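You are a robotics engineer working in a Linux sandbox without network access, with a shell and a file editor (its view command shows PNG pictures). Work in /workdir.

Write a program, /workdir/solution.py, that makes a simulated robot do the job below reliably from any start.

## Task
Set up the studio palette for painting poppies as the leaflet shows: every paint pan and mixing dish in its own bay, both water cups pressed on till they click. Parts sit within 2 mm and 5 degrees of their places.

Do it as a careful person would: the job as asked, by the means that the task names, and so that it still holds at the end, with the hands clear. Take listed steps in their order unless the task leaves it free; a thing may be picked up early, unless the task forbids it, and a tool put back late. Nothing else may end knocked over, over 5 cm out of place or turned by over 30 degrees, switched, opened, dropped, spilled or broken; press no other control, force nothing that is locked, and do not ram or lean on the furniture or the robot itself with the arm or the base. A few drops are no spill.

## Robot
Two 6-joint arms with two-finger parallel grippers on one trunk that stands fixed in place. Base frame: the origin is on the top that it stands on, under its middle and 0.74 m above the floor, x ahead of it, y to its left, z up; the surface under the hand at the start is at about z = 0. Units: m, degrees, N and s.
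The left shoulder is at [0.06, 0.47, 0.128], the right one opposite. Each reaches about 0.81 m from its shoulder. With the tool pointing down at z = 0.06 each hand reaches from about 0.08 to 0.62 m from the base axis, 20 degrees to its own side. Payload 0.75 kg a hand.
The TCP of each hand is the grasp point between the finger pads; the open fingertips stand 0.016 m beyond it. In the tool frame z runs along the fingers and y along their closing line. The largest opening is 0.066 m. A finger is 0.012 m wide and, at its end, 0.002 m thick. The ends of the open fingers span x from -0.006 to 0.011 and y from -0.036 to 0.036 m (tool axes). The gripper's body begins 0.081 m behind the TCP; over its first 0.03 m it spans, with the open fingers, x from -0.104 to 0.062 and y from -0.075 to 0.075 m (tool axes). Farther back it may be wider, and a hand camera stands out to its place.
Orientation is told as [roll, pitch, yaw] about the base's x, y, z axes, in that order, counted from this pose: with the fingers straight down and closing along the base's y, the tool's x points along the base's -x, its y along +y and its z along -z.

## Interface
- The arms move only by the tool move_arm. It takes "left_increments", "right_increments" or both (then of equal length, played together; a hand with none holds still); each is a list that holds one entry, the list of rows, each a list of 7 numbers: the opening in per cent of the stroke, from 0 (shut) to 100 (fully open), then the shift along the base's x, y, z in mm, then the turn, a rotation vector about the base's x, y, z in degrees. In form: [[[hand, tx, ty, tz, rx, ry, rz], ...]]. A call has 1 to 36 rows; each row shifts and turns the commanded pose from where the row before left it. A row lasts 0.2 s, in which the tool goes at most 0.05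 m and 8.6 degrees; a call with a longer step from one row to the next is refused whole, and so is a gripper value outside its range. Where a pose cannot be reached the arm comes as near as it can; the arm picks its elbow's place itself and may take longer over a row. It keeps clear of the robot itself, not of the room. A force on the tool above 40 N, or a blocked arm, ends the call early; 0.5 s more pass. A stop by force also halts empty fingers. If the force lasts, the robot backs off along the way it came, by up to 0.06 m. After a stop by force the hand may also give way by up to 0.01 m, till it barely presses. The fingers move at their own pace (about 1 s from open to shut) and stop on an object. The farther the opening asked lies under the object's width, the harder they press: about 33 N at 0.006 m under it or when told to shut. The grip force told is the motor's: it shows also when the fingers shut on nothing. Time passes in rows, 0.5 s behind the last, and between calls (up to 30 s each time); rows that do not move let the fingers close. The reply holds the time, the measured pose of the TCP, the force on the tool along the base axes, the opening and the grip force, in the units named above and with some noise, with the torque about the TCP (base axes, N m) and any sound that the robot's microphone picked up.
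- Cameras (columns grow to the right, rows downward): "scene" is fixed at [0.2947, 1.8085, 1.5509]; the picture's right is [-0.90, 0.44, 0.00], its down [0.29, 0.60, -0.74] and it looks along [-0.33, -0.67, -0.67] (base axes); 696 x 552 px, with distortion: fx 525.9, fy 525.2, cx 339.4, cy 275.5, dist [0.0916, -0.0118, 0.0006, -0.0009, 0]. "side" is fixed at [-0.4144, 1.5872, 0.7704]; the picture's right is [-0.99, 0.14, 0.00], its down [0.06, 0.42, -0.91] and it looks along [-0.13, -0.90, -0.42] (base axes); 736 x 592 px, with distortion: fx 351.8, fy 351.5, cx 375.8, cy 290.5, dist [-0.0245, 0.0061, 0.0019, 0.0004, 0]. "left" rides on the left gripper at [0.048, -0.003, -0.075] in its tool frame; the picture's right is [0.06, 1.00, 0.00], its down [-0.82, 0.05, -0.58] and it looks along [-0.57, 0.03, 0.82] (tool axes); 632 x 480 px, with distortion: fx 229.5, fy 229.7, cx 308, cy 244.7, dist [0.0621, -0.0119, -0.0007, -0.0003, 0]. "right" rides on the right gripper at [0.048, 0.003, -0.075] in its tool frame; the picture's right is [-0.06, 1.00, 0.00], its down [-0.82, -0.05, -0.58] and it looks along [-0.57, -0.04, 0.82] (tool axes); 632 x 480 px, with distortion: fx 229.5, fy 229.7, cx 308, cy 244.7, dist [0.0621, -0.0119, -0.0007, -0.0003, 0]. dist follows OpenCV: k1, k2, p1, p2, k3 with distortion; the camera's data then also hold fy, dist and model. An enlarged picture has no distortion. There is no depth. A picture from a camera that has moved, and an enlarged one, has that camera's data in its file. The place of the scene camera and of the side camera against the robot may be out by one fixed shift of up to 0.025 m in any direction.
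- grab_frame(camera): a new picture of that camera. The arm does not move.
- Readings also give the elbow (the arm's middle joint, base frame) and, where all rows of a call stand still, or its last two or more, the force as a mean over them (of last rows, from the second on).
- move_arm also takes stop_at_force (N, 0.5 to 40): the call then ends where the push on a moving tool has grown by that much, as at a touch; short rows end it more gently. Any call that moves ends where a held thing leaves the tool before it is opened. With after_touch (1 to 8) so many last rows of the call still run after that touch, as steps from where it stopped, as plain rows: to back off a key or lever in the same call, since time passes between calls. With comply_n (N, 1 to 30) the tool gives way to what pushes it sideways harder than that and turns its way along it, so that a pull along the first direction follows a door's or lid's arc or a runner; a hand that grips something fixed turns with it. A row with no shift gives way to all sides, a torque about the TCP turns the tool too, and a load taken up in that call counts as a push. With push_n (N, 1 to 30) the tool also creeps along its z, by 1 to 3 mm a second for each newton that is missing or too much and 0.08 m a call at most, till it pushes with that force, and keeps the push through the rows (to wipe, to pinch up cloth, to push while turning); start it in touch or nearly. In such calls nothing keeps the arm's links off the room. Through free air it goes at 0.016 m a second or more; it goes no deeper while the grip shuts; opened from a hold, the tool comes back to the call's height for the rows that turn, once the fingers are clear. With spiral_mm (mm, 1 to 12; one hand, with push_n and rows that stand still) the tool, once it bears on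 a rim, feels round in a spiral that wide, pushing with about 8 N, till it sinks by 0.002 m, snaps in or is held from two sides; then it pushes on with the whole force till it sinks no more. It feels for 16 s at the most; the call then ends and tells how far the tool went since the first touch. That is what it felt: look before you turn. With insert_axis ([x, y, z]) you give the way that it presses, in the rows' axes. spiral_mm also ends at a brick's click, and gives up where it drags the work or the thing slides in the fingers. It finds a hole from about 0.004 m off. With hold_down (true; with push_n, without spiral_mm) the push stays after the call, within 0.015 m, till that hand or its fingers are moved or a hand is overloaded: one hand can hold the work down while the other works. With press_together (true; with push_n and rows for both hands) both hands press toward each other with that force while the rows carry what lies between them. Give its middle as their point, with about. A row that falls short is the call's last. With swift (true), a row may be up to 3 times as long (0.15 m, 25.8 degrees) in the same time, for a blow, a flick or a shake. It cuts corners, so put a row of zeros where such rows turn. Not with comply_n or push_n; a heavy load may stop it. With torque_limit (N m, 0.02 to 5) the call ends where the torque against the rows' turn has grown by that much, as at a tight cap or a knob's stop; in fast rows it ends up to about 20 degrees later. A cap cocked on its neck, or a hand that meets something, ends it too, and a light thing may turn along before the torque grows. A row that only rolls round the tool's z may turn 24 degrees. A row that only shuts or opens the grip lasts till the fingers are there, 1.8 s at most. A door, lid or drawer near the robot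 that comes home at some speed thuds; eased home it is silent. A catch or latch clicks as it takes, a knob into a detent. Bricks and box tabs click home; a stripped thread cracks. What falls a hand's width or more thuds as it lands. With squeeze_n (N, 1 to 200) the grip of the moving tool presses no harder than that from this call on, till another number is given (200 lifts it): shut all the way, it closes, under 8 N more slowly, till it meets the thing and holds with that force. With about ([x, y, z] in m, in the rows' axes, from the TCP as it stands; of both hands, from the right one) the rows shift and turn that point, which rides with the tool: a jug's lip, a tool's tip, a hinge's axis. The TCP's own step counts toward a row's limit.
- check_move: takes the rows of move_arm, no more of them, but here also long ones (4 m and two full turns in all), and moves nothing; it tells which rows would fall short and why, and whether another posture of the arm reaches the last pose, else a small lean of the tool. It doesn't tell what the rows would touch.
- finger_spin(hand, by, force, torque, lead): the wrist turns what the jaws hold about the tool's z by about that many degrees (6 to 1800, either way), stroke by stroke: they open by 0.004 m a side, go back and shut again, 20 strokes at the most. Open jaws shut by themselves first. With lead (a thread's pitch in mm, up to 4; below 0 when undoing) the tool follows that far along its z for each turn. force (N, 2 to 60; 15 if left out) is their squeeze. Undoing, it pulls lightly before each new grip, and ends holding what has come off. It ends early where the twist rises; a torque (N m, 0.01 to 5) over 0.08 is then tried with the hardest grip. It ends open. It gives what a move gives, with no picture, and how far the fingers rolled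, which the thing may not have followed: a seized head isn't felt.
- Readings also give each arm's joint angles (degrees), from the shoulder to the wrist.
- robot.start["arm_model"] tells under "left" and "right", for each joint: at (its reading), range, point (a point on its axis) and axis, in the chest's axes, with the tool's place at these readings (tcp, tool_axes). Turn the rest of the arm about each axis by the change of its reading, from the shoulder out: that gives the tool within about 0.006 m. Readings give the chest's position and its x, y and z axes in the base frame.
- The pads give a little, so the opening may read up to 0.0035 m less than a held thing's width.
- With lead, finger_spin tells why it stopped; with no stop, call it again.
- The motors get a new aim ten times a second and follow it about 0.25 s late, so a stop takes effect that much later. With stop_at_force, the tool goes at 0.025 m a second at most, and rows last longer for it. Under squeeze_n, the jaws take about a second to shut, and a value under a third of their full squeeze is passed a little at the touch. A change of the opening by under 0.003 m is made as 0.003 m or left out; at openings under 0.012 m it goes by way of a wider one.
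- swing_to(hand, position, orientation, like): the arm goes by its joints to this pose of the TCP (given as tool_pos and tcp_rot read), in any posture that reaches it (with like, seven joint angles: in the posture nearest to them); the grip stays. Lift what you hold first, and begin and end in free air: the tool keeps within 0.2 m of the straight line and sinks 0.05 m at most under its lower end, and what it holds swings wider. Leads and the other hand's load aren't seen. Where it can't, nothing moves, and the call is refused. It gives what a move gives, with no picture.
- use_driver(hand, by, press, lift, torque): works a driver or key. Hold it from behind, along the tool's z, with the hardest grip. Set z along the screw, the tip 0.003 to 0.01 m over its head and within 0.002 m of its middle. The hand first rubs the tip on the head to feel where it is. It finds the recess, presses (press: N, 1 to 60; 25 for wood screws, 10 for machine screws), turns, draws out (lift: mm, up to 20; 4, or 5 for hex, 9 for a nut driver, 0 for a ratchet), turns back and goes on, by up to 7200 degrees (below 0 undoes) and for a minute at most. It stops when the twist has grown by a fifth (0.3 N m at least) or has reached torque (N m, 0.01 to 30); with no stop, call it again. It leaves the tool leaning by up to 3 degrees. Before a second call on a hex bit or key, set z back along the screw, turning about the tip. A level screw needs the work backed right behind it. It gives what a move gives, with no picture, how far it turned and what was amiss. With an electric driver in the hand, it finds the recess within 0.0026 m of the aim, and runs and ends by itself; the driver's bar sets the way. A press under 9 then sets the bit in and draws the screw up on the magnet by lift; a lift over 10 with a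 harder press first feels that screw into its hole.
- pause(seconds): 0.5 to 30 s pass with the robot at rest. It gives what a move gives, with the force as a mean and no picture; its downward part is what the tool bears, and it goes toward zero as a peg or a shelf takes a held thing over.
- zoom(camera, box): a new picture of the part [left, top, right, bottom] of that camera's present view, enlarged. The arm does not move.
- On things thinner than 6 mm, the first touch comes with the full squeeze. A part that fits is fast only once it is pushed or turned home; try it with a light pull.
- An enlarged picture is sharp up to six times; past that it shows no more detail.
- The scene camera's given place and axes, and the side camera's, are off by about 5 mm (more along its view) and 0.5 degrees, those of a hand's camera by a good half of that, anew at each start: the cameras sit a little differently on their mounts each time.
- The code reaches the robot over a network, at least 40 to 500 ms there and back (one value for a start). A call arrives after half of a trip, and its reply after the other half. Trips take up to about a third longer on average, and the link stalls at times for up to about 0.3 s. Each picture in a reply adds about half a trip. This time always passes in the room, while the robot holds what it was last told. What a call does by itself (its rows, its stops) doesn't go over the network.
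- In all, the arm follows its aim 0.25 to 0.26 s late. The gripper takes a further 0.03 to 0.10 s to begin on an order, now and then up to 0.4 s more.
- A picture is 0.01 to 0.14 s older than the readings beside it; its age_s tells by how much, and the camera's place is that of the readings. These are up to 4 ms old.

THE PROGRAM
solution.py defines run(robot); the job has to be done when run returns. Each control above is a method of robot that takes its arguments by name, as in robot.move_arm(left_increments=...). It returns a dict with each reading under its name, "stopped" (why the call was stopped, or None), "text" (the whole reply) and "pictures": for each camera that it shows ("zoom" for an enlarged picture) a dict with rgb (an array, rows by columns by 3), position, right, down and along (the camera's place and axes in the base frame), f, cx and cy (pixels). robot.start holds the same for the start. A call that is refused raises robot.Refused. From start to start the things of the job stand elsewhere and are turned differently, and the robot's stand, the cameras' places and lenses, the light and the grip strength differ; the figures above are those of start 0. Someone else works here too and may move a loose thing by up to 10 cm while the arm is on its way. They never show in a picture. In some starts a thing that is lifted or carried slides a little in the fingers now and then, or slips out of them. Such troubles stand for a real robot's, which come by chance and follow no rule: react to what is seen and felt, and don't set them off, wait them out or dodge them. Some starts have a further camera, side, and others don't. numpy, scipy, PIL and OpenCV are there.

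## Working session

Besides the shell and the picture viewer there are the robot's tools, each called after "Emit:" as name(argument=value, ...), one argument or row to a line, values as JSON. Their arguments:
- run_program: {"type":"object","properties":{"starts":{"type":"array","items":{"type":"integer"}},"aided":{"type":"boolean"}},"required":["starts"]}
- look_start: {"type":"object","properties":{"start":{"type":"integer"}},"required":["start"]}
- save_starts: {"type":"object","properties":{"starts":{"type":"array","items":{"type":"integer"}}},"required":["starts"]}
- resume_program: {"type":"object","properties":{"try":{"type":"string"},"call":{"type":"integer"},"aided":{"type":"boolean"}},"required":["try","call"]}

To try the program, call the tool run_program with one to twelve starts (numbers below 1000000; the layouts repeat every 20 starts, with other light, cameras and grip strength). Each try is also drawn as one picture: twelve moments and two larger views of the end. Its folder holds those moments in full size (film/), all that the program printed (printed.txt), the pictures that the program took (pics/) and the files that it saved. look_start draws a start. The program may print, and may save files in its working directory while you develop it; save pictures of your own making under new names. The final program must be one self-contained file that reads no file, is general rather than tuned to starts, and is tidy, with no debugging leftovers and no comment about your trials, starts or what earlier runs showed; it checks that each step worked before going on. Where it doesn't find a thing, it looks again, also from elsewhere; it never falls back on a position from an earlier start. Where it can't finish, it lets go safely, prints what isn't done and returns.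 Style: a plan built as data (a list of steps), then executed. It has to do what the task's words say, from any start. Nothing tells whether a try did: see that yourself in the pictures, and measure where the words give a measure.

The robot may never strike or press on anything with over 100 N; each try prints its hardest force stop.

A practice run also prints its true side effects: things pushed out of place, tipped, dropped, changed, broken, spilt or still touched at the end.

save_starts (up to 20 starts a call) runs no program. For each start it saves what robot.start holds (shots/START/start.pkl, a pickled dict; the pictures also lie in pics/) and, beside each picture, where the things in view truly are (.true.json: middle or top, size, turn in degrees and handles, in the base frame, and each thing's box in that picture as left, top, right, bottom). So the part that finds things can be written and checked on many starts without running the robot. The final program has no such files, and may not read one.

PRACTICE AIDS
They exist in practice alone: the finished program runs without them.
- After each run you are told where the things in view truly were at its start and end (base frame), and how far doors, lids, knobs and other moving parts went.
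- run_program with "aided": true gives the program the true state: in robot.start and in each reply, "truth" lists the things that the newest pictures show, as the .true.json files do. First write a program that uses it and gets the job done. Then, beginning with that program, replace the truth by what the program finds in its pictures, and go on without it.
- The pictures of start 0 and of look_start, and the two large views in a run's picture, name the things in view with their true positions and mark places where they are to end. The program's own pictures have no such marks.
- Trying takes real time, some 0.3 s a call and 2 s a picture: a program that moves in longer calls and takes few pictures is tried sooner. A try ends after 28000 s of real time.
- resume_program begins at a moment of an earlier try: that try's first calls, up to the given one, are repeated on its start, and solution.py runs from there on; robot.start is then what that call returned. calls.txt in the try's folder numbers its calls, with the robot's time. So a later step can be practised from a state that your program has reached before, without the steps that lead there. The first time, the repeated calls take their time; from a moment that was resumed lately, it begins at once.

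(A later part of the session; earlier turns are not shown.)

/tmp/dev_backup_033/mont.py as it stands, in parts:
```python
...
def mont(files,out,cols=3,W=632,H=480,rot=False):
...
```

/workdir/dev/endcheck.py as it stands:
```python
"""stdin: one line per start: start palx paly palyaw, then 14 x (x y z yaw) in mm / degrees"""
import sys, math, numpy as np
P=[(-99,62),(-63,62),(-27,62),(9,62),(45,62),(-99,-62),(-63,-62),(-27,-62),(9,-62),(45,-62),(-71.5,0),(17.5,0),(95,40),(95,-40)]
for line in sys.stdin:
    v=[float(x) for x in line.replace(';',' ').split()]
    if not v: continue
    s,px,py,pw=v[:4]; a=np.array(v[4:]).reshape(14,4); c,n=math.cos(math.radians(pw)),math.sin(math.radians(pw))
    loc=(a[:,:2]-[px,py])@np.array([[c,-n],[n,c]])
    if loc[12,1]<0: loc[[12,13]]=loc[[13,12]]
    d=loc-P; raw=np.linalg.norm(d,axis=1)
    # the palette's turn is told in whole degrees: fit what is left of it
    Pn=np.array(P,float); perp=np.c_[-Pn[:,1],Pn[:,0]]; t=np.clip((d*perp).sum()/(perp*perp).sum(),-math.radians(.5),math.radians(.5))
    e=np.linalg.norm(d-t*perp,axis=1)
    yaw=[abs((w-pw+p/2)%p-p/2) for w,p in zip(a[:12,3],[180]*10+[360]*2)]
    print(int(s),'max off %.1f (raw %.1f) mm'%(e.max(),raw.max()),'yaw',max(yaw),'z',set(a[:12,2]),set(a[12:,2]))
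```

Emit:
run_program(
  starts=[120,121,122,123,124,131],
)

```text
start 120: the program ran to its end; ended at 922 s after 413 calls; force stops 0; side effects: none; picture: runs/038_start120/film.png
truly, at the start (base frame, m): studio palette middle [0.383, 0.02, 0.01], turned -2.0 degrees; scarlet paint pan middle [0.199, -0.344, 0.008], turned -144.0 degrees; rose paint pan middle [0.302, 0.255, 0.008], turned 39.0 degrees; sienna paint pan middle [0.296, 0.326, 0.008], turned 23.0 degrees; orange paint pan middle [0.244, -0.195, 0.008], turned -149.0 degrees; lemon paint pan middle [0.272, -0.11, 0.008], turned -76.0 degrees; grey paint pan middle [0.483, -0.426, 0.008], turned -149.0 degrees; ultramarine paint pan middle [0.438, -0.232, 0.008], turned 16.0 degrees; turquoise paint pan middle [0.2, 0.058, 0.008], turned -175.0 degrees; sap green paint pan middle [0.397, 0.176, 0.008], turned 149.0 degrees; violet paint pan middle [0.3, -0.171, 0.008], turned 82.0 degrees; plain mixing dish middle [0.414, 0.266, 0.008], turned 44.0 degrees; divided mixing dish middle [0.514, -0.333, 0.008], turned -85.0 degrees; clip-on water cup middle [0.442, 0.38, 0.019], turned 118.0 degrees; clip-on water cup middle [0.371, -0.144, 0.019], turned 65.0 degrees; palette leaflet middle [0.635, 0.029, 0.133], turned -89.0 degrees
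truly, at the end (base frame, m): studio palette middle [0.381, 0.019, 0.01], turned -3.0 degrees; scarlet paint pan middle [0.285, 0.085, 0.015], turned 177.0 degrees; rose paint pan middle [0.321, 0.084, 0.015], turned -3.0 degrees; sienna paint pan middle [0.357, 0.082, 0.015], turned -2.0 degrees; orange paint pan middle [0.393, 0.08, 0.015], turned 177.0 degrees; lemon paint pan middle [0.429, 0.079, 0.015], turned -3.0 degrees; grey paint pan middle [0.279, -0.039, 0.015], turned 177.0 degrees; ultramarine paint pan middle [0.316, -0.04, 0.015], turned -3.0 degrees; turquoise paint pan middle [0.351, -0.042, 0.015], turned -3.0 degrees; sap green paint pan middle [0.387, -0.043, 0.015], turned -3.0 degrees; violet paint pan middle [0.423, -0.045, 0.015], turned -3.0 degrees; plain mixing dish middle [0.31, 0.023, 0.015], turned -3.0 degrees; divided mixing dish middle [0.398, 0.018, 0.015], turned -2.0 degrees; clip-on water cup middle [0.478, 0.054, 0.032], turned -19.0 degrees; clip-on water cup middle [0.474, -0.026, 0.032], turned 48.0 degrees; medium poppy stem middle [0.446, 0.452, 0.076], turned -90.0 degrees
Trouble: the violet pan is not where it was

start 121: the program ran to its end; ended at 1126 s after 498 calls; force stops 0; side effects: none; picture: runs/038_start121/film.png
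truly, at the start (base frame, m): studio palette middle [0.432, -0.019, 0.01], turned -87.0 degrees; scarlet paint pan middle [0.209, -0.094, 0.008], turned 166.0 degrees; rose paint pan middle [0.476, 0.372, 0.008], turned -17.0 degrees; sienna paint pan middle [0.451, 0.17, 0.008], turned 7.0 degrees; orange paint pan middle [0.309, -0.221, 0.008], turned -81.0 degrees; lemon paint pan middle [0.373, 0.195, 0.008], turned -18.0 degrees; grey paint pan middle [0.126, -0.214, 0.008], turned 96.0 degrees; ultramarine paint pan middle [0.269, -0.072, 0.008], turned -38.0 degrees; turquoise paint pan middle [0.28, 0.009, 0.008], turned 20.0 degrees; sap green paint pan middle [0.22, 0.064, 0.008], turned -20.0 degrees; violet paint pan middle [0.288, -0.281, 0.008], turned -157.0 degrees; plain mixing dish middle [0.563, 0.298, 0.008], turned 14.0 degrees; divided mixing dish middle [0.315, -0.398, 0.008], turned -3.0 degrees; clip-on water cup middle [0.165, 0.179, 0.019], turned -143.0 degrees; clip-on water cup middle [0.474, -0.25, 0.019], turned -4.0 degrees; palette leaflet middle [0.642, -0.015, 0.133], turned -90.0 degrees
truly, at the end (base frame, m): studio palette middle [0.433, -0.02, 0.01], turned -87.0 degrees; scarlet paint pan middle [0.49, 0.082, 0.015], turned -87.0 degrees; rose paint pan middle [0.492, 0.046, 0.015], turned 93.0 degrees; sienna paint pan middle [0.493, 0.01, 0.015], turned -87.0 degrees; orange paint pan middle [0.496, -0.026, 0.015], turned 93.0 degrees; lemon paint pan middle [0.497, -0.062, 0.015], turned 93.0 degrees; grey paint pan middle [0.366, 0.076, 0.015], turned -87.0 degrees; ultramarine paint pan middle [0.368, 0.04, 0.015], turned -87.0 degrees; turquoise paint pan middle [0.37, 0.005, 0.015], turned 93.0 degrees; sap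 green paint pan middle [0.372, -0.031, 0.015], turned -87.0 degrees; violet paint pan middle [0.373, -0.067, 0.015], turned 93.0 degrees; plain mixing dish middle [0.43, 0.051, 0.015], turned -87.0 degrees; divided mixing dish middle [0.434, -0.037, 0.015], turned -87.0 degrees; clip-on water cup middle [0.397, -0.116, 0.032], turned -142.0 degrees; clip-on water cup middle [0.477, -0.113, 0.032], turned 72.0 degrees; medium poppy stem middle [0.446, 0.452, 0.076], turned -90.0 degrees
Trouble: the divided dish does not lie in its place

start 122: the program ran to its end; ended at 911 s after 406 calls; force stops 0; side effects: none; picture: runs/038_start122/film.png
truly, at the start (base frame, m): studio palette middle [0.425, -0.256, 0.01], turned -92.0 degrees; scarlet paint pan middle [0.184, -0.313, 0.008], turned 74.0 degrees; rose paint pan middle [0.165, 0.128, 0.008], turned 117.0 degrees; sienna paint pan middle [0.519, 0.07, 0.008], turned 72.0 degrees; orange paint pan middle [0.283, -0.486, 0.008], turned 42.0 degrees; lemon paint pan middle [0.395, -0.088, 0.008], turned 128.0 degrees; grey paint pan middle [0.294, -0.26, 0.008], turned -150.0 degrees; ultramarine paint pan middle [0.437, -0.479, 0.008], turned -162.0 degrees; turquoise paint pan middle [0.29, -0.095, 0.008], turned 43.0 degrees; sap green paint pan middle [0.266, 0.204, 0.008], turned -179.0 degrees; violet paint pan middle [0.571, -0.497, 0.008], turned 87.0 degrees; plain mixing dish middle [0.418, 0.031, 0.008], turned 59.0 degrees; divided mixing dish middle [0.173, -0.595, 0.008], turned 179.0 degrees; clip-on water cup middle [0.202, -0.121, 0.019], turned -12.0 degrees; clip-on water cup middle [0.286, -0.408, 0.019], turned -43.0 degrees; long poppy stem middle [0.446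, 0.336, 0.093], turned -90.0 degrees
truly, at the end (base frame, m): studio palette middle [0.426, -0.255, 0.01], turned -92.0 degrees; scarlet paint pan middle [0.491, -0.159, 0.015], turned 87.0 degrees; rose paint pan middle [0.49, -0.195, 0.015], turned 88.0 degrees; sienna paint pan middle [0.488, -0.231, 0.015], turned -93.0 degrees; orange paint pan middle [0.487, -0.267, 0.015], turned 88.0 degrees; lemon paint pan middle [0.486, -0.303, 0.015], turned -92.0 degrees; grey paint pan middle [0.368, -0.154, 0.015], turned 88.0 degrees; ultramarine paint pan middle [0.366, -0.189, 0.015], turned 88.0 degrees; turquoise paint pan middle [0.365, -0.225, 0.015], turned -92.0 degrees; sap green paint pan middle [0.363, -0.262, 0.015], turned 87.0 degrees; violet paint pan middle [0.361, -0.298, 0.015], turned 88.0 degrees; plain mixing dish middle [0.429, -0.184, 0.015], turned -92.0 degrees; divided mixing dish middle [0.425, -0.273, 0.015], turned -92.0 degrees; clip-on water cup middle [0.382, -0.349, 0.032], turned -32.0 degrees; clip-on water cup middle [0.461, -0.352, 0.032], turned 149.0 degrees; long poppy stem middle [0.446, 0.336, 0.093], turned -90.0 degrees

start 123: the program ran to its end; ended at 1024 s after 424 calls; force stops 0; side effects: none; picture: runs/038_start123/film.png
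truly, at the start (base frame, m): studio palette middle [0.195, -0.014, 0.01], turned -170.0 degrees; scarlet paint pan middle [0.287, -0.343, 0.008], turned -169.0 degrees; rose paint pan middle [0.471, -0.021, 0.008], turned 9.0 degrees; sienna paint pan middle [0.453, 0.126, 0.008], turned -10.0 degrees; orange paint pan middle [0.385, 0.012, 0.008], turned 136.0 degrees; lemon paint pan middle [0.496, 0.215, 0.008], turned -148.0 degrees; grey paint pan middle [0.49, -0.142, 0.008], turned -148.0 degrees; ultramarine paint pan middle [0.411, -0.266, 0.008], turned 173.0 degrees; turquoise paint pan middle [0.134, 0.199, 0.008], turned -45.0 degrees; sap green paint pan middle [0.228, 0.177, 0.008], turned -129.0 degrees; violet paint pan middle [0.284, -0.435, 0.008], turned 123.0 degrees; plain mixing dish middle [0.346, 0.367, 0.008], turned -20.0 degrees; divided mixing dish middle [0.512, -0.293, 0.008], turned 164.0 degrees; clip-on water cup middle [0.411, -0.097, 0.019], turned 9.0 degrees; clip-on water cup middle [0.354, -0.193, 0.019], turned -55.0 degrees; palette leaflet middle [0.642, -0.011, 0.133], turned -91.0 degrees
truly, at the end (base frame, m): studio palette middle [0.195, -0.015, 0.01], turned -170.0 degrees; scarlet paint pan middle [0.304, -0.059, 0.015], turned 10.0 degrees; rose paint pan middle [0.267, -0.065, 0.015], turned 10.0 degrees; sienna paint pan middle [0.232, -0.071, 0.015], turned 10.0 degrees; orange paint pan middle [0.197, -0.078, 0.015], turned -170.0 degrees; lemon paint pan middle [0.162, -0.084, 0.015], turned 10.0 degrees; grey paint pan middle [0.282, 0.063, 0.015], turned 10.0 degrees; ultramarine paint pan middle [0.246, 0.057, 0.015], turned -170.0 degrees; turquoise paint pan middle [0.211, 0.051, 0.015], turned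 10.0 degrees; sap green paint pan middle [0.176, 0.045, 0.015], turned 10.0 degrees; violet paint pan middle [0.14, 0.038, 0.015], turned 9.0 degrees; plain mixing dish middle [0.266, -0.002, 0.015], turned -170.0 degrees; divided mixing dish middle [0.178, -0.017, 0.015], turned -170.0 degrees; clip-on water cup middle [0.095, 0.008, 0.032], turned -57.0 degrees; clip-on water cup middle [0.108, -0.07, 0.032], turned -77.0 degrees; medium poppy stem middle [0.446, 0.452, 0.076], turned -90.0 degrees
Trouble: the fingers did not get down beside the rose pan

start 124: the program ran to its end; ended at 986 s after 450 calls; force stops 0; side effects: none; picture: runs/038_start124/film.png
truly, at the start (base frame, m): studio palette middle [0.343, -0.036, 0.01], turned 8.0 degrees; scarlet paint pan middle [0.46, -0.331, 0.008], turned 166.0 degrees; rose paint pan middle [0.403, 0.145, 0.008], turned 113.0 degrees; sienna paint pan middle [0.48, 0.156, 0.008], turned 40.0 degrees; orange paint pan middle [0.163, -0.357, 0.008], turned 115.0 degrees; lemon paint pan middle [0.172, 0.273, 0.008], turned 89.0 degrees; grey paint pan middle [0.347, -0.297, 0.008], turned -74.0 degrees; ultramarine paint pan middle [0.361, -0.192, 0.008], turned 9.0 degrees; turquoise paint pan middle [0.279, 0.26, 0.008], turned -45.0 degrees; sap green paint pan middle [0.486, 0.263, 0.008], turned 171.0 degrees; violet paint pan middle [0.23, -0.311, 0.008], turned 71.0 degrees; plain mixing dish middle [0.599, 0.281, 0.008], turned 61.0 degrees; divided mixing dish middle [0.446, -0.239, 0.008], turned -5.0 degrees; clip-on water cup middle [0.238, 0.19, 0.019], turned 66.0 degrees; clip-on water cup middle [0.105, -0.181, 0.019], turned 61.0 degrees; medium poppy stem middle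 [0.446, 0.452, 0.076], turned -90.0 degrees
truly, at the end (base frame, m): studio palette middle [0.343, -0.035, 0.01], turned 8.0 degrees; scarlet paint pan middle [0.236, 0.011, 0.015], turned 9.0 degrees; rose paint pan middle [0.271, 0.017, 0.015], turned 8.0 degrees; sienna paint pan middle [0.308, 0.022, 0.015], turned 8.0 degrees; orange paint pan middle [0.343, 0.028, 0.015], turned -172.0 degrees; lemon paint pan middle [0.379, 0.032, 0.015], turned 8.0 degrees; grey paint pan middle [0.255, -0.111, 0.015], turned 8.0 degrees; ultramarine paint pan middle [0.29, -0.106, 0.015], turned 8.0 degrees; turquoise paint pan middle [0.326, -0.1, 0.015], turned 8.0 degrees; sap green paint pan middle [0.361, -0.095, 0.015], turned 8.0 degrees; violet paint pan middle [0.397, -0.09, 0.015], turned 8.0 degrees; plain mixing dish middle [0.273, -0.046, 0.015], turned 8.0 degrees; divided mixing dish middle [0.361, -0.033, 0.015], turned 9.0 degrees; clip-on water cup middle [0.431, 0.018, 0.032], turned 15.0 degrees; clip-on water cup middle [0.443, -0.061, 0.032], turned -51.0 degrees; medium poppy stem middle [0.446, 0.452, 0.076], turned -90.0 degrees
Trouble: the ultramarine pan is not where it was

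start 131: the program ran to its end; ended at 1107 s after 423 calls; force stops 0; side effects: none; picture: runs/038_start131/film.png
truly, at the start (base frame, m): studio palette middle [0.365, -0.001, 0.01], turned 173.0 degrees; scarlet paint pan middle [0.372, -0.172, 0.008], turned -80.0 degrees; rose paint pan middle [0.121, 0.074, 0.008], turned -49.0 degrees; sienna paint pan middle [0.303, 0.149, 0.008], turned -112.0 degrees; orange paint pan middle [0.289, -0.183, 0.008], turned 0.0 degrees; lemon paint pan middle [0.282, 0.253, 0.008], turned -74.0 degrees; grey paint pan middle [0.379, -0.293, 0.008], turned 19.0 degrees; ultramarine paint pan middle [0.507, -0.317, 0.008], turned -67.0 degrees; turquoise paint pan middle [0.35, 0.24, 0.008], turned -71.0 degrees; sap green paint pan middle [0.335, 0.332, 0.008], turned 8.0 degrees; violet paint pan middle [0.459, -0.258, 0.008], turned -74.0 degrees; plain mixing dish middle [0.441, 0.258, 0.008], turned 65.0 degrees; divided mixing dish middle [0.599, -0.264, 0.008], turned 118.0 degrees; clip-on water cup middle [0.442, 0.163, 0.019], turned -92.0 degrees; clip-on water cup middle [0.299, -0.256, 0.019], turned -40.0 degrees; palette leaflet middle [0.634, 0.06, 0.133], turned -92.0 degrees
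truly, at the end (base frame, m): studio palette middle [0.363, -0.003, 0.01], turned 173.0 degrees; scarlet paint pan middle [0.455, -0.077, 0.015], turned -7.0 degrees; rose paint pan middle [0.419, -0.072, 0.015], turned 173.0 degrees; sienna paint pan middle [0.383, -0.069, 0.015], turned 173.0 degrees; orange paint pan middle [0.347, -0.064, 0.015], turned -6.0 degrees; lemon paint pan middle [0.311, -0.06, 0.015], turned -7.0 degrees; grey paint pan middle [0.469, 0.046, 0.015], turned -7.0 degrees; ultramarine paint pan middle [0.433, 0.051, 0.015], turned 173.0 degrees; turquoise paint pan middle [0.398, 0.055, 0.015], turned -7.0 degrees; sap green paint pan middle [0.362, 0.059, 0.015], turned 173.0 degrees; violet paint pan middle [0.326, 0.063, 0.015], turned -7.0 degrees; plain mixing dish middle [0.435, -0.012, 0.015], turned 173.0 degrees; divided mixing dish middle [0.346, -0.001, 0.015], turned 173.0 degrees; clip-on water cup middle [0.274, 0.047, 0.032], turned 97.0 degrees; clip-on water cup middle [0.264, -0.032, 0.032], turned 132.0 degrees; medium poppy stem middle [0.446, 0.452, 0.076], turned -90.0 degrees
Trouble: the fingers did not close on the sienna pan
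```

```bash
cd /workdir && python3 dev/endcheck.py <<'E'
120 381 19 -3; 285 85 15 177; 321 84 15 -3; 357 82 15 -2; 393 80 15 177; 429 79 15 -3; 279 -39 15 177; 316 -40 15 -3; 351 -42 15 -3; 387 -43 15 -3; 423 -45 15 -3; 310 23 15 -3; 398 18 15 -2; 478 54 32 0; 474 -26 32 0
121 433 -20 -87; 490 82 15 -87; 492 46 15 93; 493 10 15 -87; 496 -26 15 93; 497 -62 15 93; 366 76 15 -87; 368 40 15 -87; 370 5 15 93; 372 -31 15 -87; 373 -67 15 93; 430 51 15 -87; 434 -37 15 -87; 397 -116 32 0; 477 -113 32 0
122 426 -255 -92; 491 -159 15 87; 490 -195 15 88; 488 -231 15 -93; 487 -267 15 88; 486 -303 15 -92; 368 -154 15 88; 366 -189 15 88; 365 -225 15 -92; 363 -262 15 87; 361 -298 15 88; 429 -184 15 -92; 425 -273 15 -92; 382 -349 32 0; 461 -352 32 0
123 195 -15 -170; 304 -59 15 10; 267 -65 15 10; 232 -71 15 10; 197 -78 15 -170; 162 -84 15 10; 282 63 15 10; 246 57 15 -170; 211 51 15 10; 176 45 15 10; 140 38 15 9; 266 -2 15 -170; 178 -17 15 -170; 95 8 32 0; 108 -70 32 0
124 343 -35 8; 236 11 15 9; 271 17 15 8; 308 22 15 8; 343 28 15 -172; 379 32 15 8; 255 -111 15 8; 290 -106 15 8; 326 -100 15 8; 361 -95 15 8; 397 -90 15 8; 273 -46 15 8; 361 -33 15 9; 431 18 32 0; 443 -61 32 0
131 363 -3 173; 455 -77 15 -7; 419 -72 15 173; 383 -69 15 173; 347 -64 15 -6; 311 -60 15 -7; 469 46 15 -7; 433 51 15 173; 398 55 15 -7; 362 59 15 173; 326 63 15 -7; 435 -12 15 173; 346 -1 15 173; 274 47 32 0; 264 -32 32 0
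E
for s in 120 121 123 124 131; do echo == $s; ls runs/038_start$s; done | head -20; head -5 runs/038_start131/calls.txt | cut -c1-200
```

```text
120 max off 0.8 (raw 1.3) mm yaw 1.0 z {np.float64(15.0)} {np.float64(32.0)}
121 max off 1.0 (raw 1.4) mm yaw 0.0 z {np.float64(15.0)} {np.float64(32.0)}
122 max off 1.3 (raw 1.8) mm yaw 1.0 z {np.float64(15.0)} {np.float64(32.0)}
123 max off 1.0 (raw 1.1) mm yaw 1.0 z {np.float64(15.0)} {np.float64(32.0)}
124 max off 1.2 (raw 1.7) mm yaw 1.0 z {np.float64(15.0)} {np.float64(32.0)}
131 max off 1.3 (raw 1.4) mm yaw 1.0 z {np.float64(15.0)} {np.float64(32.0)}
== 120
calls.txt
film
film.png
pics
printed.txt
solution.py
== 121
calls.txt
film
film.png
pics
printed.txt
solution.py
== 123
calls.txt
film
film.png
pics
printed.txt
1 2.0 s swing_to
2 3.7 s swing_to
3 8.6 s move_arm
4 8.9 s grab_frame
5 11.8 s move_arm
```

Emit:
run_program(
  starts=[125,126,127,128,129,130],
)

```text
start 125: the program ran to its end; ended at 981 s after 413 calls; force stops 0; side effects: none; picture: runs/039_start125/film.png
truly, at the start (base frame, m): studio palette middle [0.436, 0.004, 0.01], turned -88.0 degrees; scarlet paint pan middle [0.327, -0.301, 0.008], turned 25.0 degrees; rose paint pan middle [0.49, 0.202, 0.008], turned 37.0 degrees; sienna paint pan middle [0.191, -0.036, 0.008], turned 167.0 degrees; orange paint pan middle [0.518, -0.204, 0.008], turned 140.0 degrees; lemon paint pan middle [0.251, -0.036, 0.008], turned 40.0 degrees; grey paint pan middle [0.308, -0.377, 0.008], turned -25.0 degrees; ultramarine paint pan middle [0.209, -0.11, 0.008], turned -65.0 degrees; turquoise paint pan middle [0.12, 0.071, 0.008], turned 103.0 degrees; sap green paint pan middle [0.299, 0.32, 0.008], turned -97.0 degrees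; violet paint pan middle [0.295, -0.205, 0.008], turned 165.0 degrees; plain mixing dish middle [0.223, 0.314, 0.008], turned 111.0 degrees; divided mixing dish middle [0.427, -0.393, 0.008], turned 52.0 degrees; clip-on water cup middle [0.431, 0.295, 0.019], turned -32.0 degrees; clip-on water cup middle [0.216, -0.204, 0.019], turned -33.0 degrees; palette leaflet middle [0.653, -0.011, 0.133], turned -90.0 degrees
truly, at the end (base frame, m): studio palette middle [0.433, 0.005, 0.01], turned -87.0 degrees; scarlet paint pan middle [0.491, 0.106, 0.015], turned 93.0 degrees; rose paint pan middle [0.493, 0.07, 0.015], turned -87.0 degrees; sienna paint pan middle [0.494, 0.034, 0.015], turned 93.0 degrees; orange paint pan middle [0.496, -0.001, 0.015], turned -87.0 degrees; lemon paint pan middle [0.498, -0.037, 0.015], turned 93.0 degrees; grey paint pan middle [0.367, 0.101, 0.015], turned -88.0 degrees; ultramarine paint pan middle [0.368, 0.064, 0.015], turned 93.0 degrees; turquoise paint pan middle [0.37, 0.029, 0.015], turned 93.0 degrees; sap green paint pan middle [0.372, -0.007, 0.015], turned -87.0 degrees; violet paint pan middle [0.374, -0.043, 0.015], turned -87.0 degrees; plain mixing dish middle [0.43, 0.076, 0.015], turned -87.0 degrees; divided mixing dish middle [0.434, -0.012, 0.015], turned -87.0 degrees; clip-on water cup middle [0.478, -0.088, 0.032], turned 105.0 degrees; clip-on water cup middle [0.398, -0.092, 0.032], turned -31.0 degrees; medium poppy stem middle [0.446, 0.452, 0.076], turned -90.0 degrees

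start 126: the program ran to its end; ended at 1042 s after 437 calls; force stops 0; side effects: none; picture: runs/039_start126/film.png
truly, at the start (base frame, m): studio palette middle [0.309, 0.02, 0.01], turned -2.0 degrees; scarlet paint pan middle [0.329, -0.165, 0.008], turned 46.0 degrees; rose paint pan middle [0.454, 0.371, 0.008], turned -101.0 degrees; sienna paint pan middle [0.193, 0.261, 0.008], turned 97.0 degrees; orange paint pan middle [0.402, -0.245, 0.008], turned -84.0 degrees; lemon paint pan middle [0.238, 0.169, 0.008], turned 146.0 degrees; grey paint pan middle [0.147, -0.326, 0.008], turned -175.0 degrees; ultramarine paint pan middle [0.189, -0.153, 0.008], turned -139.0 degrees; turquoise paint pan middle [0.35, 0.352, 0.008], turned 124.0 degrees; sap green paint pan middle [0.449, 0.296, 0.008], turned -11.0 degrees; violet paint pan middle [0.332, -0.229, 0.008], turned 130.0 degrees; plain mixing dish middle [0.458, 0.194, 0.008], turned -1.0 degrees; divided mixing dish middle [0.509, -0.351, 0.008], turned 137.0 degrees; clip-on water cup middle [0.608, 0.266, 0.019], turned 155.0 degrees; clip-on water cup middle [0.145, -0.22, 0.019], turned 140.0 degrees; palette leaflet middle [0.642, -0.015, 0.133], turned -90.0 degrees
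truly, at the end (base frame, m): studio palette middle [0.309, 0.021, 0.01], turned -2.0 degrees; scarlet paint pan middle [0.212, 0.086, 0.015], turned 178.0 degrees; rose paint pan middle [0.249, 0.085, 0.015], turned -2.0 degrees; sienna paint pan middle [0.285, 0.084, 0.015], turned -2.0 degrees; orange paint pan middle [0.32, 0.082, 0.015], turned 178.0 degrees; lemon paint pan middle [0.356, 0.08, 0.015], turned -2.0 degrees; grey paint pan middle [0.208, -0.038, 0.015], turned -2.0 degrees; ultramarine paint pan middle [0.244, -0.039, 0.015], turned 178.0 degrees; turquoise paint pan middle [0.28, -0.041, 0.015], turned 178.0 degrees; sap green paint pan middle [0.316, -0.042, 0.015], turned -2.0 degrees; violet paint pan middle [0.352, -0.043, 0.015], turned -2.0 degrees; plain mixing dish middle [0.238, 0.023, 0.015], turned -2.0 degrees; divided mixing dish middle [0.327, 0.02, 0.015], turned -2.0 degrees; clip-on water cup middle [0.406, 0.057, 0.032], turned -146.0 degrees; clip-on water cup middle [0.403, -0.023, 0.032], turned 4.0 degrees; medium poppy stem middle [0.446, 0.452, 0.076], turned -90.0 degrees
Trouble: the fingers did not close on the grey pan

start 127: the program ran to its end; ended at 1338 s after 500 calls; force stops 0; side effects: none; picture: runs/039_start127/film.png
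truly, at the start (base frame, m): studio palette middle [0.388, 0.071, 0.01], turned -178.0 degrees; scarlet paint pan middle [0.374, -0.27, 0.008], turned 40.0 degrees; sienna paint pan middle [0.479, 0.269, 0.008], turned 78.0 degrees; orange paint pan middle [0.296, -0.072, 0.008], turned -67.0 degrees; lemon paint pan middle [0.477, 0.361, 0.008], turned -54.0 degrees; grey paint pan middle [0.574, -0.32, 0.008], turned -52.0 degrees; ultramarine paint pan middle [0.49, -0.386, 0.008], turned -92.0 degrees; turquoise paint pan middle [0.253, 0.279, 0.008], turned -9.0 degrees; sap green paint pan middle [0.226, 0.35, 0.008], turned 169.0 degrees; violet paint pan middle [0.185, 0.046, 0.008], turned 140.0 degrees; plain mixing dish middle [0.383, 0.277, 0.008], turned -71.0 degrees; divided mixing dish middle [0.46, -0.185, 0.008], turned 25.0 degrees; clip-on water cup middle [0.628, 0.247, 0.019], turned 126.0 degrees; clip-on water cup middle [0.166, -0.257, 0.019], turned 137.0 degrees; medium poppy stem middle [0.446, 0.452, 0.076], turned -90.0 degrees; poppy bud middle [0.426, 0.494, 0.051], turned -90.0 degrees
truly, at the end (base frame, m): studio palette middle [0.388, 0.071, 0.01], turned -179.0 degrees; scarlet paint pan middle [0.488, 0.011, 0.015], turned -179.0 degrees; rose paint pan middle [0.451, 0.01, 0.015], turned -179.0 degrees; sienna paint pan middle [0.416, 0.009, 0.015], turned -179.0 degrees; orange paint pan middle [0.38, 0.009, 0.015], turned -179.0 degrees; lemon paint pan middle [0.344, 0.008, 0.015], turned -179.0 degrees; grey paint pan middle [0.487, 0.134, 0.015], turned 1.0 degrees; ultramarine paint pan middle [0.451, 0.134, 0.015], turned 1.0 degrees; turquoise paint pan middle [0.415, 0.134, 0.015], turned 1.0 degrees; sap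 green paint pan middle [0.379, 0.133, 0.015], turned 1.0 degrees; violet paint pan middle [0.343, 0.132, 0.015], turned -179.0 degrees; plain mixing dish middle [0.46, 0.072, 0.015], turned -179.0 degrees; divided mixing dish middle [0.371, 0.071, 0.015], turned -179.0 degrees; clip-on water cup middle [0.293, 0.11, 0.032], turned 163.0 degrees; clip-on water cup middle [0.293, 0.03, 0.032], turned -29.0 degrees; medium poppy stem middle [0.446, 0.452, 0.076], turned -90.0 degrees
Trouble: the scarlet pan is not where it was

start 128: the program ran to its end; ended at 900 s after 412 calls; force stops 0; side effects: none; picture: runs/039_start128/film.png
truly, at the start (base frame, m): studio palette middle [0.376, -0.011, 0.01], turned -90.0 degrees; scarlet paint pan middle [0.187, -0.064, 0.008], turned -152.0 degrees; rose paint pan middle [0.207, 0.007, 0.008], turned -20.0 degrees; sienna paint pan middle [0.496, 0.249, 0.008], turned -100.0 degrees; orange paint pan middle [0.456, -0.399, 0.008], turned 104.0 degrees; lemon paint pan middle [0.099, 0.119, 0.008], turned 73.0 degrees; grey paint pan middle [0.148, -0.312, 0.008], turned -99.0 degrees; ultramarine paint pan middle [0.361, -0.241, 0.008], turned -118.0 degrees; turquoise paint pan middle [0.237, 0.334, 0.008], turned 4.0 degrees; sap green paint pan middle [0.241, 0.199, 0.008], turned 138.0 degrees; violet paint pan middle [0.113, -0.135, 0.008], turned -17.0 degrees; plain mixing dish middle [0.332, 0.271, 0.008], turned 58.0 degrees; divided mixing dish middle [0.433, -0.29, 0.008], turned -96.0 degrees; clip-on water cup middle [0.196, -0.149, 0.019], turned -93.0 degrees; clip-on water cup middle [0.221, 0.073, 0.019], turned 174.0 degrees; palette leaflet middle [0.593, -0.034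, 0.133], turned -89.0 degrees
truly, at the end (base frame, m): studio palette middle [0.376, -0.011, 0.01], turned -90.0 degrees; scarlet paint pan middle [0.437, 0.088, 0.015], turned 90.0 degrees; rose paint pan middle [0.438, 0.052, 0.015], turned 90.0 degrees; sienna paint pan middle [0.438, 0.017, 0.015], turned -90.0 degrees; orange paint pan middle [0.438, -0.019, 0.015], turned -90.0 degrees; lemon paint pan middle [0.438, -0.055, 0.015], turned 90.0 degrees; grey paint pan middle [0.313, 0.088, 0.015], turned 91.0 degrees; ultramarine paint pan middle [0.313, 0.052, 0.015], turned -90.0 degrees; turquoise paint pan middle [0.313, 0.016, 0.015], turned -90.0 degrees; sap green paint pan middle [0.314, -0.02, 0.015], turned -90.0 degrees; violet paint pan middle [0.313, -0.056, 0.015], turned 90.0 degrees; plain mixing dish middle [0.375, 0.061, 0.015], turned -90.0 degrees; divided mixing dish middle [0.375, -0.028, 0.015], turned -90.0 degrees; clip-on water cup middle [0.336, -0.106, 0.032], turned -108.0 degrees; clip-on water cup middle [0.416, -0.105, 0.032], turned -156.0 degrees; medium poppy stem middle [0.396, 0.452, 0.076], turned -90.0 degrees

start 129: the program ran to its end; ended at 983 s after 424 calls; force stops 0; side effects: none; picture: runs/039_start129/film.png
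truly, at the start (base frame, m): studio palette middle [0.333, -0.008, 0.01], turned -89.0 degrees; scarlet paint pan middle [0.163, -0.186, 0.008], turned -84.0 degrees; rose paint pan middle [0.458, 0.313, 0.008], turned -154.0 degrees; sienna paint pan middle [0.322, 0.273, 0.008], turned 140.0 degrees; orange paint pan middle [0.156, -0.033, 0.008], turned 93.0 degrees; lemon paint pan middle [0.391, 0.334, 0.008], turned -123.0 degrees; grey paint pan middle [0.145, -0.281, 0.008], turned -40.0 degrees; ultramarine paint pan middle [0.093, -0.071, 0.008], turned -88.0 degrees; turquoise paint pan middle [0.136, 0.115, 0.008], turned 132.0 degrees; sap green paint pan middle [0.046, 0.213, 0.008], turned 48.0 degrees; violet paint pan middle [0.179, -0.114, 0.008], turned -64.0 degrees; plain mixing dish middle [0.228, 0.316, 0.008], turned 3.0 degrees; divided mixing dish middle [0.272, -0.392, 0.008], turned 2.0 degrees; clip-on water cup middle [0.24, 0.173, 0.019], turned 25.0 degrees; clip-on water cup middle [0.333, -0.245, 0.019], turned -134.0 degrees; palette leaflet middle [0.545, -0.083, 0.133], turned -90.0 degrees
truly, at the end (base frame, m): studio palette middle [0.332, -0.008, 0.01], turned -89.0 degrees; scarlet paint pan middle [0.393, 0.092, 0.015], turned -89.0 degrees; rose paint pan middle [0.393, 0.056, 0.015], turned 91.0 degrees; sienna paint pan middle [0.394, 0.02, 0.015], turned -89.0 degrees; orange paint pan middle [0.395, -0.016, 0.015], turned 91.0 degrees; lemon paint pan middle [0.395, -0.053, 0.015], turned 91.0 degrees; grey paint pan middle [0.269, 0.091, 0.015], turned 91.0 degrees; ultramarine paint pan middle [0.27, 0.055, 0.015], turned -89.0 degrees; turquoise paint pan middle [0.27, 0.018, 0.015], turned -89.0 degrees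; sap green paint pan middle [0.27, -0.018, 0.015], turned -89.0 degrees; violet paint pan middle [0.271, -0.053, 0.015], turned 91.0 degrees; plain mixing dish middle [0.332, 0.064, 0.015], turned -89.0 degrees; divided mixing dish middle [0.333, -0.025, 0.015], turned -89.0 degrees; clip-on water cup middle [0.293, -0.104, 0.032], turned 57.0 degrees; clip-on water cup middle [0.373, -0.103, 0.032], turned 136.0 degrees; medium poppy stem middle [0.346, 0.452, 0.076], turned -90.0 degrees
Trouble: the grey pan is not where it was

start 130: the program ran to its end; ended at 1102 s after 474 calls; force stops 0; side effects: none; picture: runs/039_start130/film.png
truly, at the start (base frame, m): studio palette middle [0.427, -0.051, 0.01], turned -97.0 degrees; scarlet paint pan middle [0.142, -0.28, 0.008], turned 56.0 degrees; rose paint pan middle [0.246, 0.116, 0.008], turned 68.0 degrees; sienna paint pan middle [0.335, 0.184, 0.008], turned -175.0 degrees; orange paint pan middle [0.183, -0.214, 0.008], turned -132.0 degrees; lemon paint pan middle [0.226, 0.016, 0.008], turned -112.0 degrees; grey paint pan middle [0.285, -0.29, 0.008], turned -117.0 degrees; ultramarine paint pan middle [0.275, -0.114, 0.008], turned 138.0 degrees; turquoise paint pan middle [0.195, 0.186, 0.008], turned -81.0 degrees; sap green paint pan middle [0.288, 0.356, 0.008], turned 28.0 degrees; violet paint pan middle [0.197, -0.113, 0.008], turned 146.0 degrees; plain mixing dish middle [0.612, 0.279, 0.008], turned 38.0 degrees; divided mixing dish middle [0.542, -0.34, 0.008], turned -105.0 degrees; clip-on water cup middle [0.478, 0.233, 0.019], turned -34.0 degrees; clip-on water cup middle [0.367, -0.239, 0.019], turned 66.0 degrees; palette leaflet middle [0.642, -0.015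, 0.133], turned -90.0 degrees
truly, at the end (base frame, m): studio palette middle [0.425, -0.053, 0.01], turned -97.0 degrees; scarlet paint pan middle [0.498, 0.038, 0.015], turned -97.0 degrees; rose paint pan middle [0.494, 0.003, 0.015], turned 83.0 degrees; sienna paint pan middle [0.49, -0.033, 0.015], turned -97.0 degrees; orange paint pan middle [0.486, -0.069, 0.015], turned 83.0 degrees; lemon paint pan middle [0.481, -0.105, 0.015], turned 83.0 degrees; grey paint pan middle [0.375, 0.053, 0.015], turned 83.0 degrees; ultramarine paint pan middle [0.371, 0.017, 0.015], turned 83.0 degrees; turquoise paint pan middle [0.367, -0.019, 0.015], turned -97.0 degrees; sap green paint pan middle [0.362, -0.054, 0.015], turned -97.0 degrees; violet paint pan middle [0.357, -0.09, 0.015], turned -97.0 degrees; plain mixing dish middle [0.433, 0.018, 0.015], turned -97.0 degrees; divided mixing dish middle [0.423, -0.07, 0.015], turned -97.0 degrees; clip-on water cup middle [0.453, -0.152, 0.032], turned 97.0 degrees; clip-on water cup middle [0.374, -0.142, 0.032], turned -31.0 degrees; medium poppy stem middle [0.446, 0.452, 0.076], turned -90.0 degrees
Trouble: the grey pan does not go into its bay
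Trouble: the ultramarine pan is not where it was
```

```bash
cd /workdir && python3 dev/endcheck.py <<'E'
125 433 5 -87; 491 106 15 93; 493 70 15 -87; 494 34 15 93; 496 -1 15 -87; 498 -37 15 93; 367 101 15 -88; 368 64 15 93; 370 29 15 93; 372 -7 15 -87; 374 -43 15 -87; 430 76 15 -87; 434 -12 15 -87; 478 -88 32 0; 398 -92 32 0
126 309 21 -2; 212 86 15 178; 249 85 15 -2; 285 84 15 -2; 320 82 15 178; 356 80 15 -2; 208 -38 15 -2; 244 -39 15 178; 280 -41 15 178; 316 -42 15 -2; 352 -43 15 -2; 238 23 15 -2; 327 20 15 -2; 406 57 32 0; 403 -23 32 0
127 388 71 -179; 488 11 15 -179; 451 10 15 -179; 416 9 15 -179; 380 9 15 -179; 344 8 15 -179; 487 134 15 1; 451 134 15 1; 415 134 15 1; 379 133 15 1; 343 132 15 -179; 460 72 15 -179; 371 71 15 -179; 293 110 32 0; 293 30 32 0
128 376 -11 -90; 437 88 15 90; 438 52 15 90; 438 17 15 -90; 438 -19 15 -90; 438 -55 15 90; 313 88 15 91; 313 52 15 -90; 313 16 15 -90; 314 -20 15 -90; 313 -56 15 90; 375 61 15 -90; 375 -28 15 -90; 336 -106 32 0; 416 -105 32 0
129 332 -8 -89; 393 92 15 -89; 393 56 15 91; 394 20 15 -89; 395 -16 15 91; 395 -53 15 91; 269 91 15 91; 270 55 15 -89; 270 18 15 -89; 270 -18 15 -89; 271 -53 15 91; 332 64 15 -89; 333 -25 15 -89; 293 -104 32 0; 373 -103 32 0
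130 425 -53 -97; 498 38 15 -97; 494 3 15 83; 490 -33 15 -97; 486 -69 15 83; 481 -105 15 83; 375 53 15 83; 371 17 15 83; 367 -19 15 -97; 362 -54 15 -97; 357 -90 15 -97; 433 18 15 -97; 423 -70 15 -97; 453 -152 32 0; 374 -142 32 0
E
ls runs/038_start131/pics | head -400 | tr '\n' ' ' | cut -c1-1800; echo; grep -vE "s (move_arm|zoom|grab_frame|swing_to)$" runs/03[89]_*/calls.txt | head; cat dev/mont.py
```

```text
125 max off 1.3 (raw 1.8) mm yaw 1.0 z {np.float64(15.0)} {np.float64(32.0)}
126 max off 1.4 (raw 1.4) mm yaw 0.0 z {np.float64(15.0)} {np.float64(32.0)}
127 max off 1.0 (raw 1.3) mm yaw 0.0 z {np.float64(15.0)} {np.float64(32.0)}
128 max off 1.3 (raw 1.1) mm yaw 1.0 z {np.float64(15.0)} {np.float64(32.0)}
129 max off 1.0 (raw 1.5) mm yaw 0.0 z {np.float64(15.0)} {np.float64(32.0)}
130 max off 1.1 (raw 1.0) mm yaw 0.0 z {np.float64(15.0)} {np.float64(32.0)}
000_left.json 000_left.png 000_right.json 000_right.png 000_scene.json 000_scene.png 000_side.json 000_side.png 005_right.json 005_right.png 007_right.json 007_right.png 010_right.json 010_right.png 012_right.json 012_right.png 015_right.json 015_right.png 017_right.json 017_right.png 020_right.json 020_right.png 023_right.json 023_right.png 025_right.json 025_right.png 028_right.json 028_right.png 031_right.json 031_right.png 034_right.json 034_right.png 036_right.json 036_right.png 039_right.json 039_right.png 042_right.json 042_right.png 046_left.json 046_left.png 049_left.json 049_left.png 052_left.json 052_left.png 054_left.json 054_left.png 057_left.json 057_left.png 059_left.json 059_left.png 062_left.json 062_left.png 064_left.json 064_left.png 067_left.json 067_left.png 069_left.json 069_left.png 072_left.json 072_left.png 074_left.json 074_left.png 077_left.json 077_left.png 079_left.json 079_left.png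 082_left.json 082_left.png 086_left.json 086_left.png 088_left.json 088_left.png 091_left.json 091_left.png 093_left.json 093_left.png 096_left.json 096_left.png 100_zoom.json 100_zoom.png 105_zoom.json 105_zoom.png 110_zoom.json 110_zoom.png 111_right.json 111_right.png 121_right.json 121_right.png 122_zoom.json 122_zoom.png 124_zoom.json 124_zoom.png 129_zoom.json 129_zoom.png 134_zoom.json 134_zoom.png 135_right.json 135_right.png 143_right.json 143_right.png 144_zoom.json 144_zoom.png 146_zoom.json 146_zoom.png 157_left.json 157_left.png 159_left.json 159_left.png 161_left.json 161_left.png 163_left.json 163_left.png 166_left.json 166_left.png 170_zoom.json 170_zoom.png 176_zoom.json 176_zoom.png 179_zoom.json 179_zoom.png 180_left.json 180_left.png 189_left.json 189_left.png 190_zoom.json 190_zoom.png 195_zoom.json 195_zoom.png 199_zoom.json 199_zoom.png 202

import sys
from PIL import Image, ImageDraw
def mont(files,out,cols=3,W=632,H=480,rot=False):
    rows=(len(files)+cols-1)//cols
    M=Image.new('RGB',(W*cols,H*rows))
    for i,f in enumerate(files):
        im=(Image.open(f) if isinstance(f,str) else Image.fromarray(f)).convert('RGB')
        s=min(W/im.width,H/im.height)
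        if abs(s-1)>0.01: im=im.resize((int(im.width*s),int(im.height*s)),Image.LANCZOS)
        if rot: im=im.rotate(180)
        if isinstance(f,str): ImageDraw.Draw(im).text((3,3),f.split('/')[-1],fill=(255,0,0))
        M.paste(im,((i%cols)*W,(i//cols)*H))
    M.save(out)
if __name__=='__main__':
    mont(sys.argv[3:],sys.argv[1],int(sys.argv[2]))
```

View /workdir/runs/039_start130/film.png

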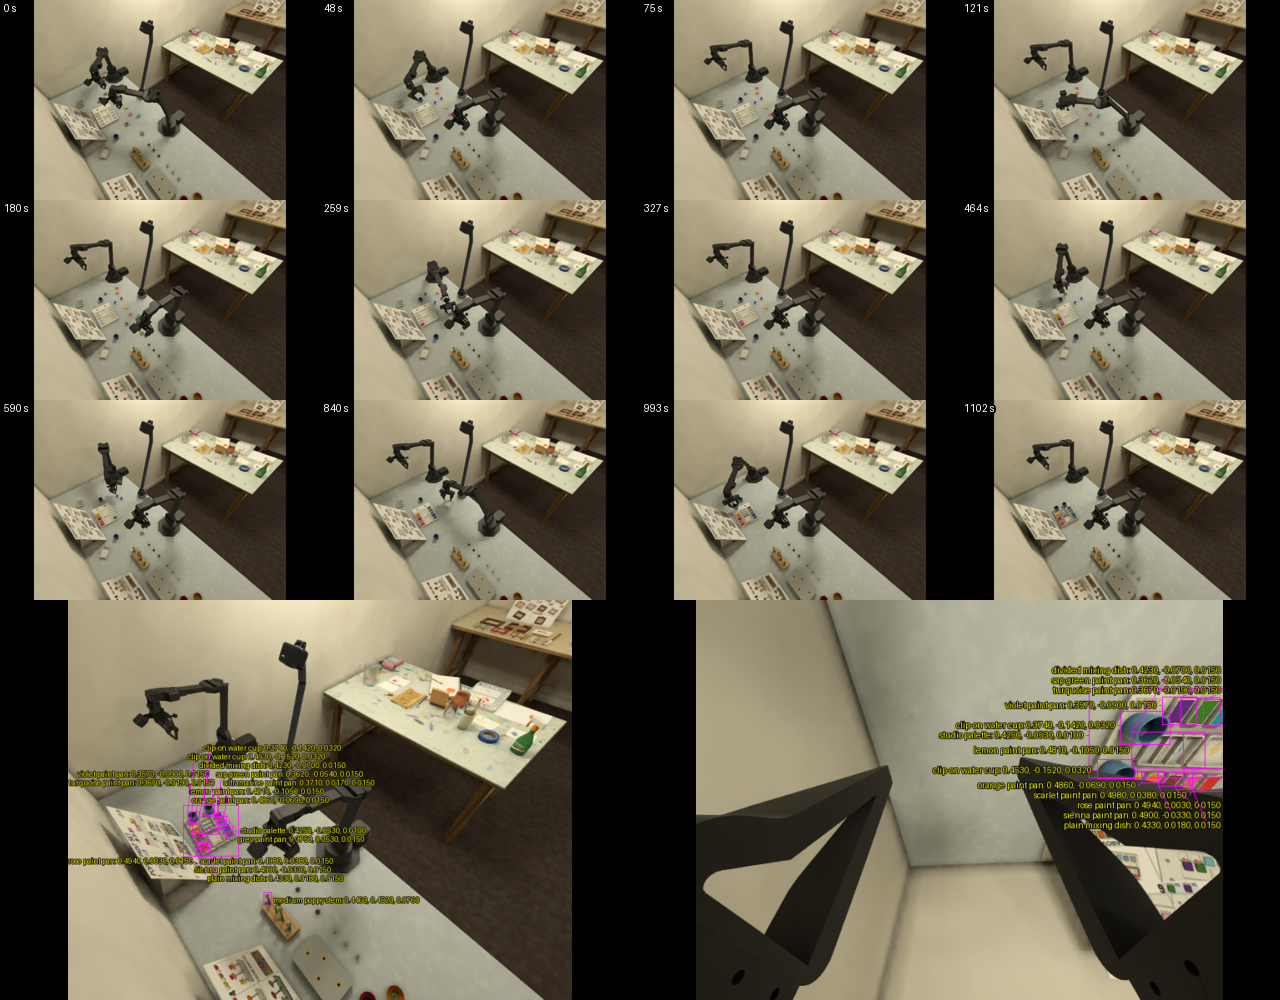

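```bash
cd /workdir && python3 - <<'E'
import glob,os
for run in ['038_start120','038_start121','038_start123','038_start124','038_start131','039_start126','039_start127','039_start129','039_start130']:
    fs=sorted(os.path.basename(f)[:-4] for f in glob.glob(f'runs/{run}/pics/*.png'))
    fs=[f for f in fs if int(f[:3])>97]
    # runs of 3+ plain pictures = a search
    i=0; out=[]
    while i<len(fs):
        j=i
        while j<len(fs) and 'zoom' not in fs[j]: j+=1
        if j-i>=3 and j<len(fs): out.append(fs[max(0,i-2):j+1])
        i=j+1
    print(run,out)
E
```

```text
038_start120 [['314_zoom', '318_zoom', '322_right', '324_right', '326_right', '328_right', '330_right', '332_zoom']]
038_start121 [['404_right', '405_zoom', '407_right', '410_right', '412_right', '416_left', '419_left', '422_zoom']]
038_start123 [['123_zoom', '125_zoom', '139_right', '142_right', '148_left', '150_left', '156_zoom']]
038_start124 [['246_zoom', '248_zoom', '251_right', '253_right', '256_right', '258_right', '260_right', '262_zoom']]
038_start131 [['144_zoom', '146_zoom', '157_left', '159_left', '161_left', '163_left', '166_left', '170_zoom']]
039_start126 [['209_zoom', '215_zoom', '223_right', '225_right', '227_right', '230_right', '234_zoom']]
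039_start127 [['102_zoom', '106_right', '108_right', '110_right', '113_right', '115_right', '118_zoom']]
039_start129 [['218_zoom', '224_zoom', '228_right', '231_right', '233_right', '235_right', '239_zoom']]
039_start130 [['276_zoom', '279_zoom', '282_right', '284_right', '286_right', '288_right', '290_right', '293_zoom']]
```

```bash
cd /workdir && python3 - <<'E'
import sys; sys.path.insert(0,'dev')
from mont import mont
f=lambda r,n:f'runs/{r}/pics/{n}.png'
mont([f('038_start131','146_zoom'),f('038_start131','157_left'),f('038_start131','170_zoom'),
      f('039_start126','215_zoom'),f('039_start126','223_right'),f('039_start126','234_zoom'),
      f('038_start123','125_zoom'),f('038_start123','139_right'),f('038_start123','156_zoom'),
      f('038_start121','405_zoom'),f('038_start121','407_right'),f('038_start121','422_zoom')],'v/tr39.png',3,420,320)
E
sed -n 140,160p runs/038_start131/calls.txt | tr '\n' ';'; echo; sed -n 212,224p runs/039_start126/calls.txt | tr '\n' ';'; echo; sed -n 123,140p runs/038_start123/calls.txt | tr '\n' ';'
```

```text
140 408.7 s move_arm;141 409.9 s move_arm;142 412.0 s move_arm;143 412.3 s zoom;144 414.3 s move_arm;145 418.8 s move_arm;146 419.1 s zoom;147 419.8 s grab_frame;148 422.7 s move_arm;149 424.0 s move_arm;150 425.8 s move_arm;151 429.5 s move_arm;152 431.5 s move_arm;153 433.3 s move_arm;154 435.8 s move_arm;155 436.1 s grab_frame;156 436.7 s zoom;157 445.3 s move_arm;158 449.2 s move_arm;159 457.3 s move_arm;160 457.7 s zoom;
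212 552.0 s move_arm;213 552.1 s grab_frame;214 552.5 s zoom;215 558.1 s move_arm;216 558.3 s zoom;217 560.4 s move_arm;218 562.1 s move_arm;219 564.0 s move_arm;220 564.2 s zoom;221 566.2 s move_arm;222 570.9 s move_arm;223 571.1 s zoom;224 571.5 s grab_frame;
123 358.3 s move_arm;124 358.6 s zoom;125 360.9 s move_arm;126 362.7 s move_arm;127 364.8 s move_arm;128 365.1 s zoom;129 367.2 s move_arm;130 373.8 s move_arm;131 374.2 s zoom;132 374.7 s grab_frame;133 377.1 s move_arm;134 378.9 s move_arm;135 382.6 s move_arm;136 384.8 s move_arm;137 387.2 s move_arm;138 388.7 s move_arm;139 390.9 s move_arm;140 392.7 s move_arm;
```

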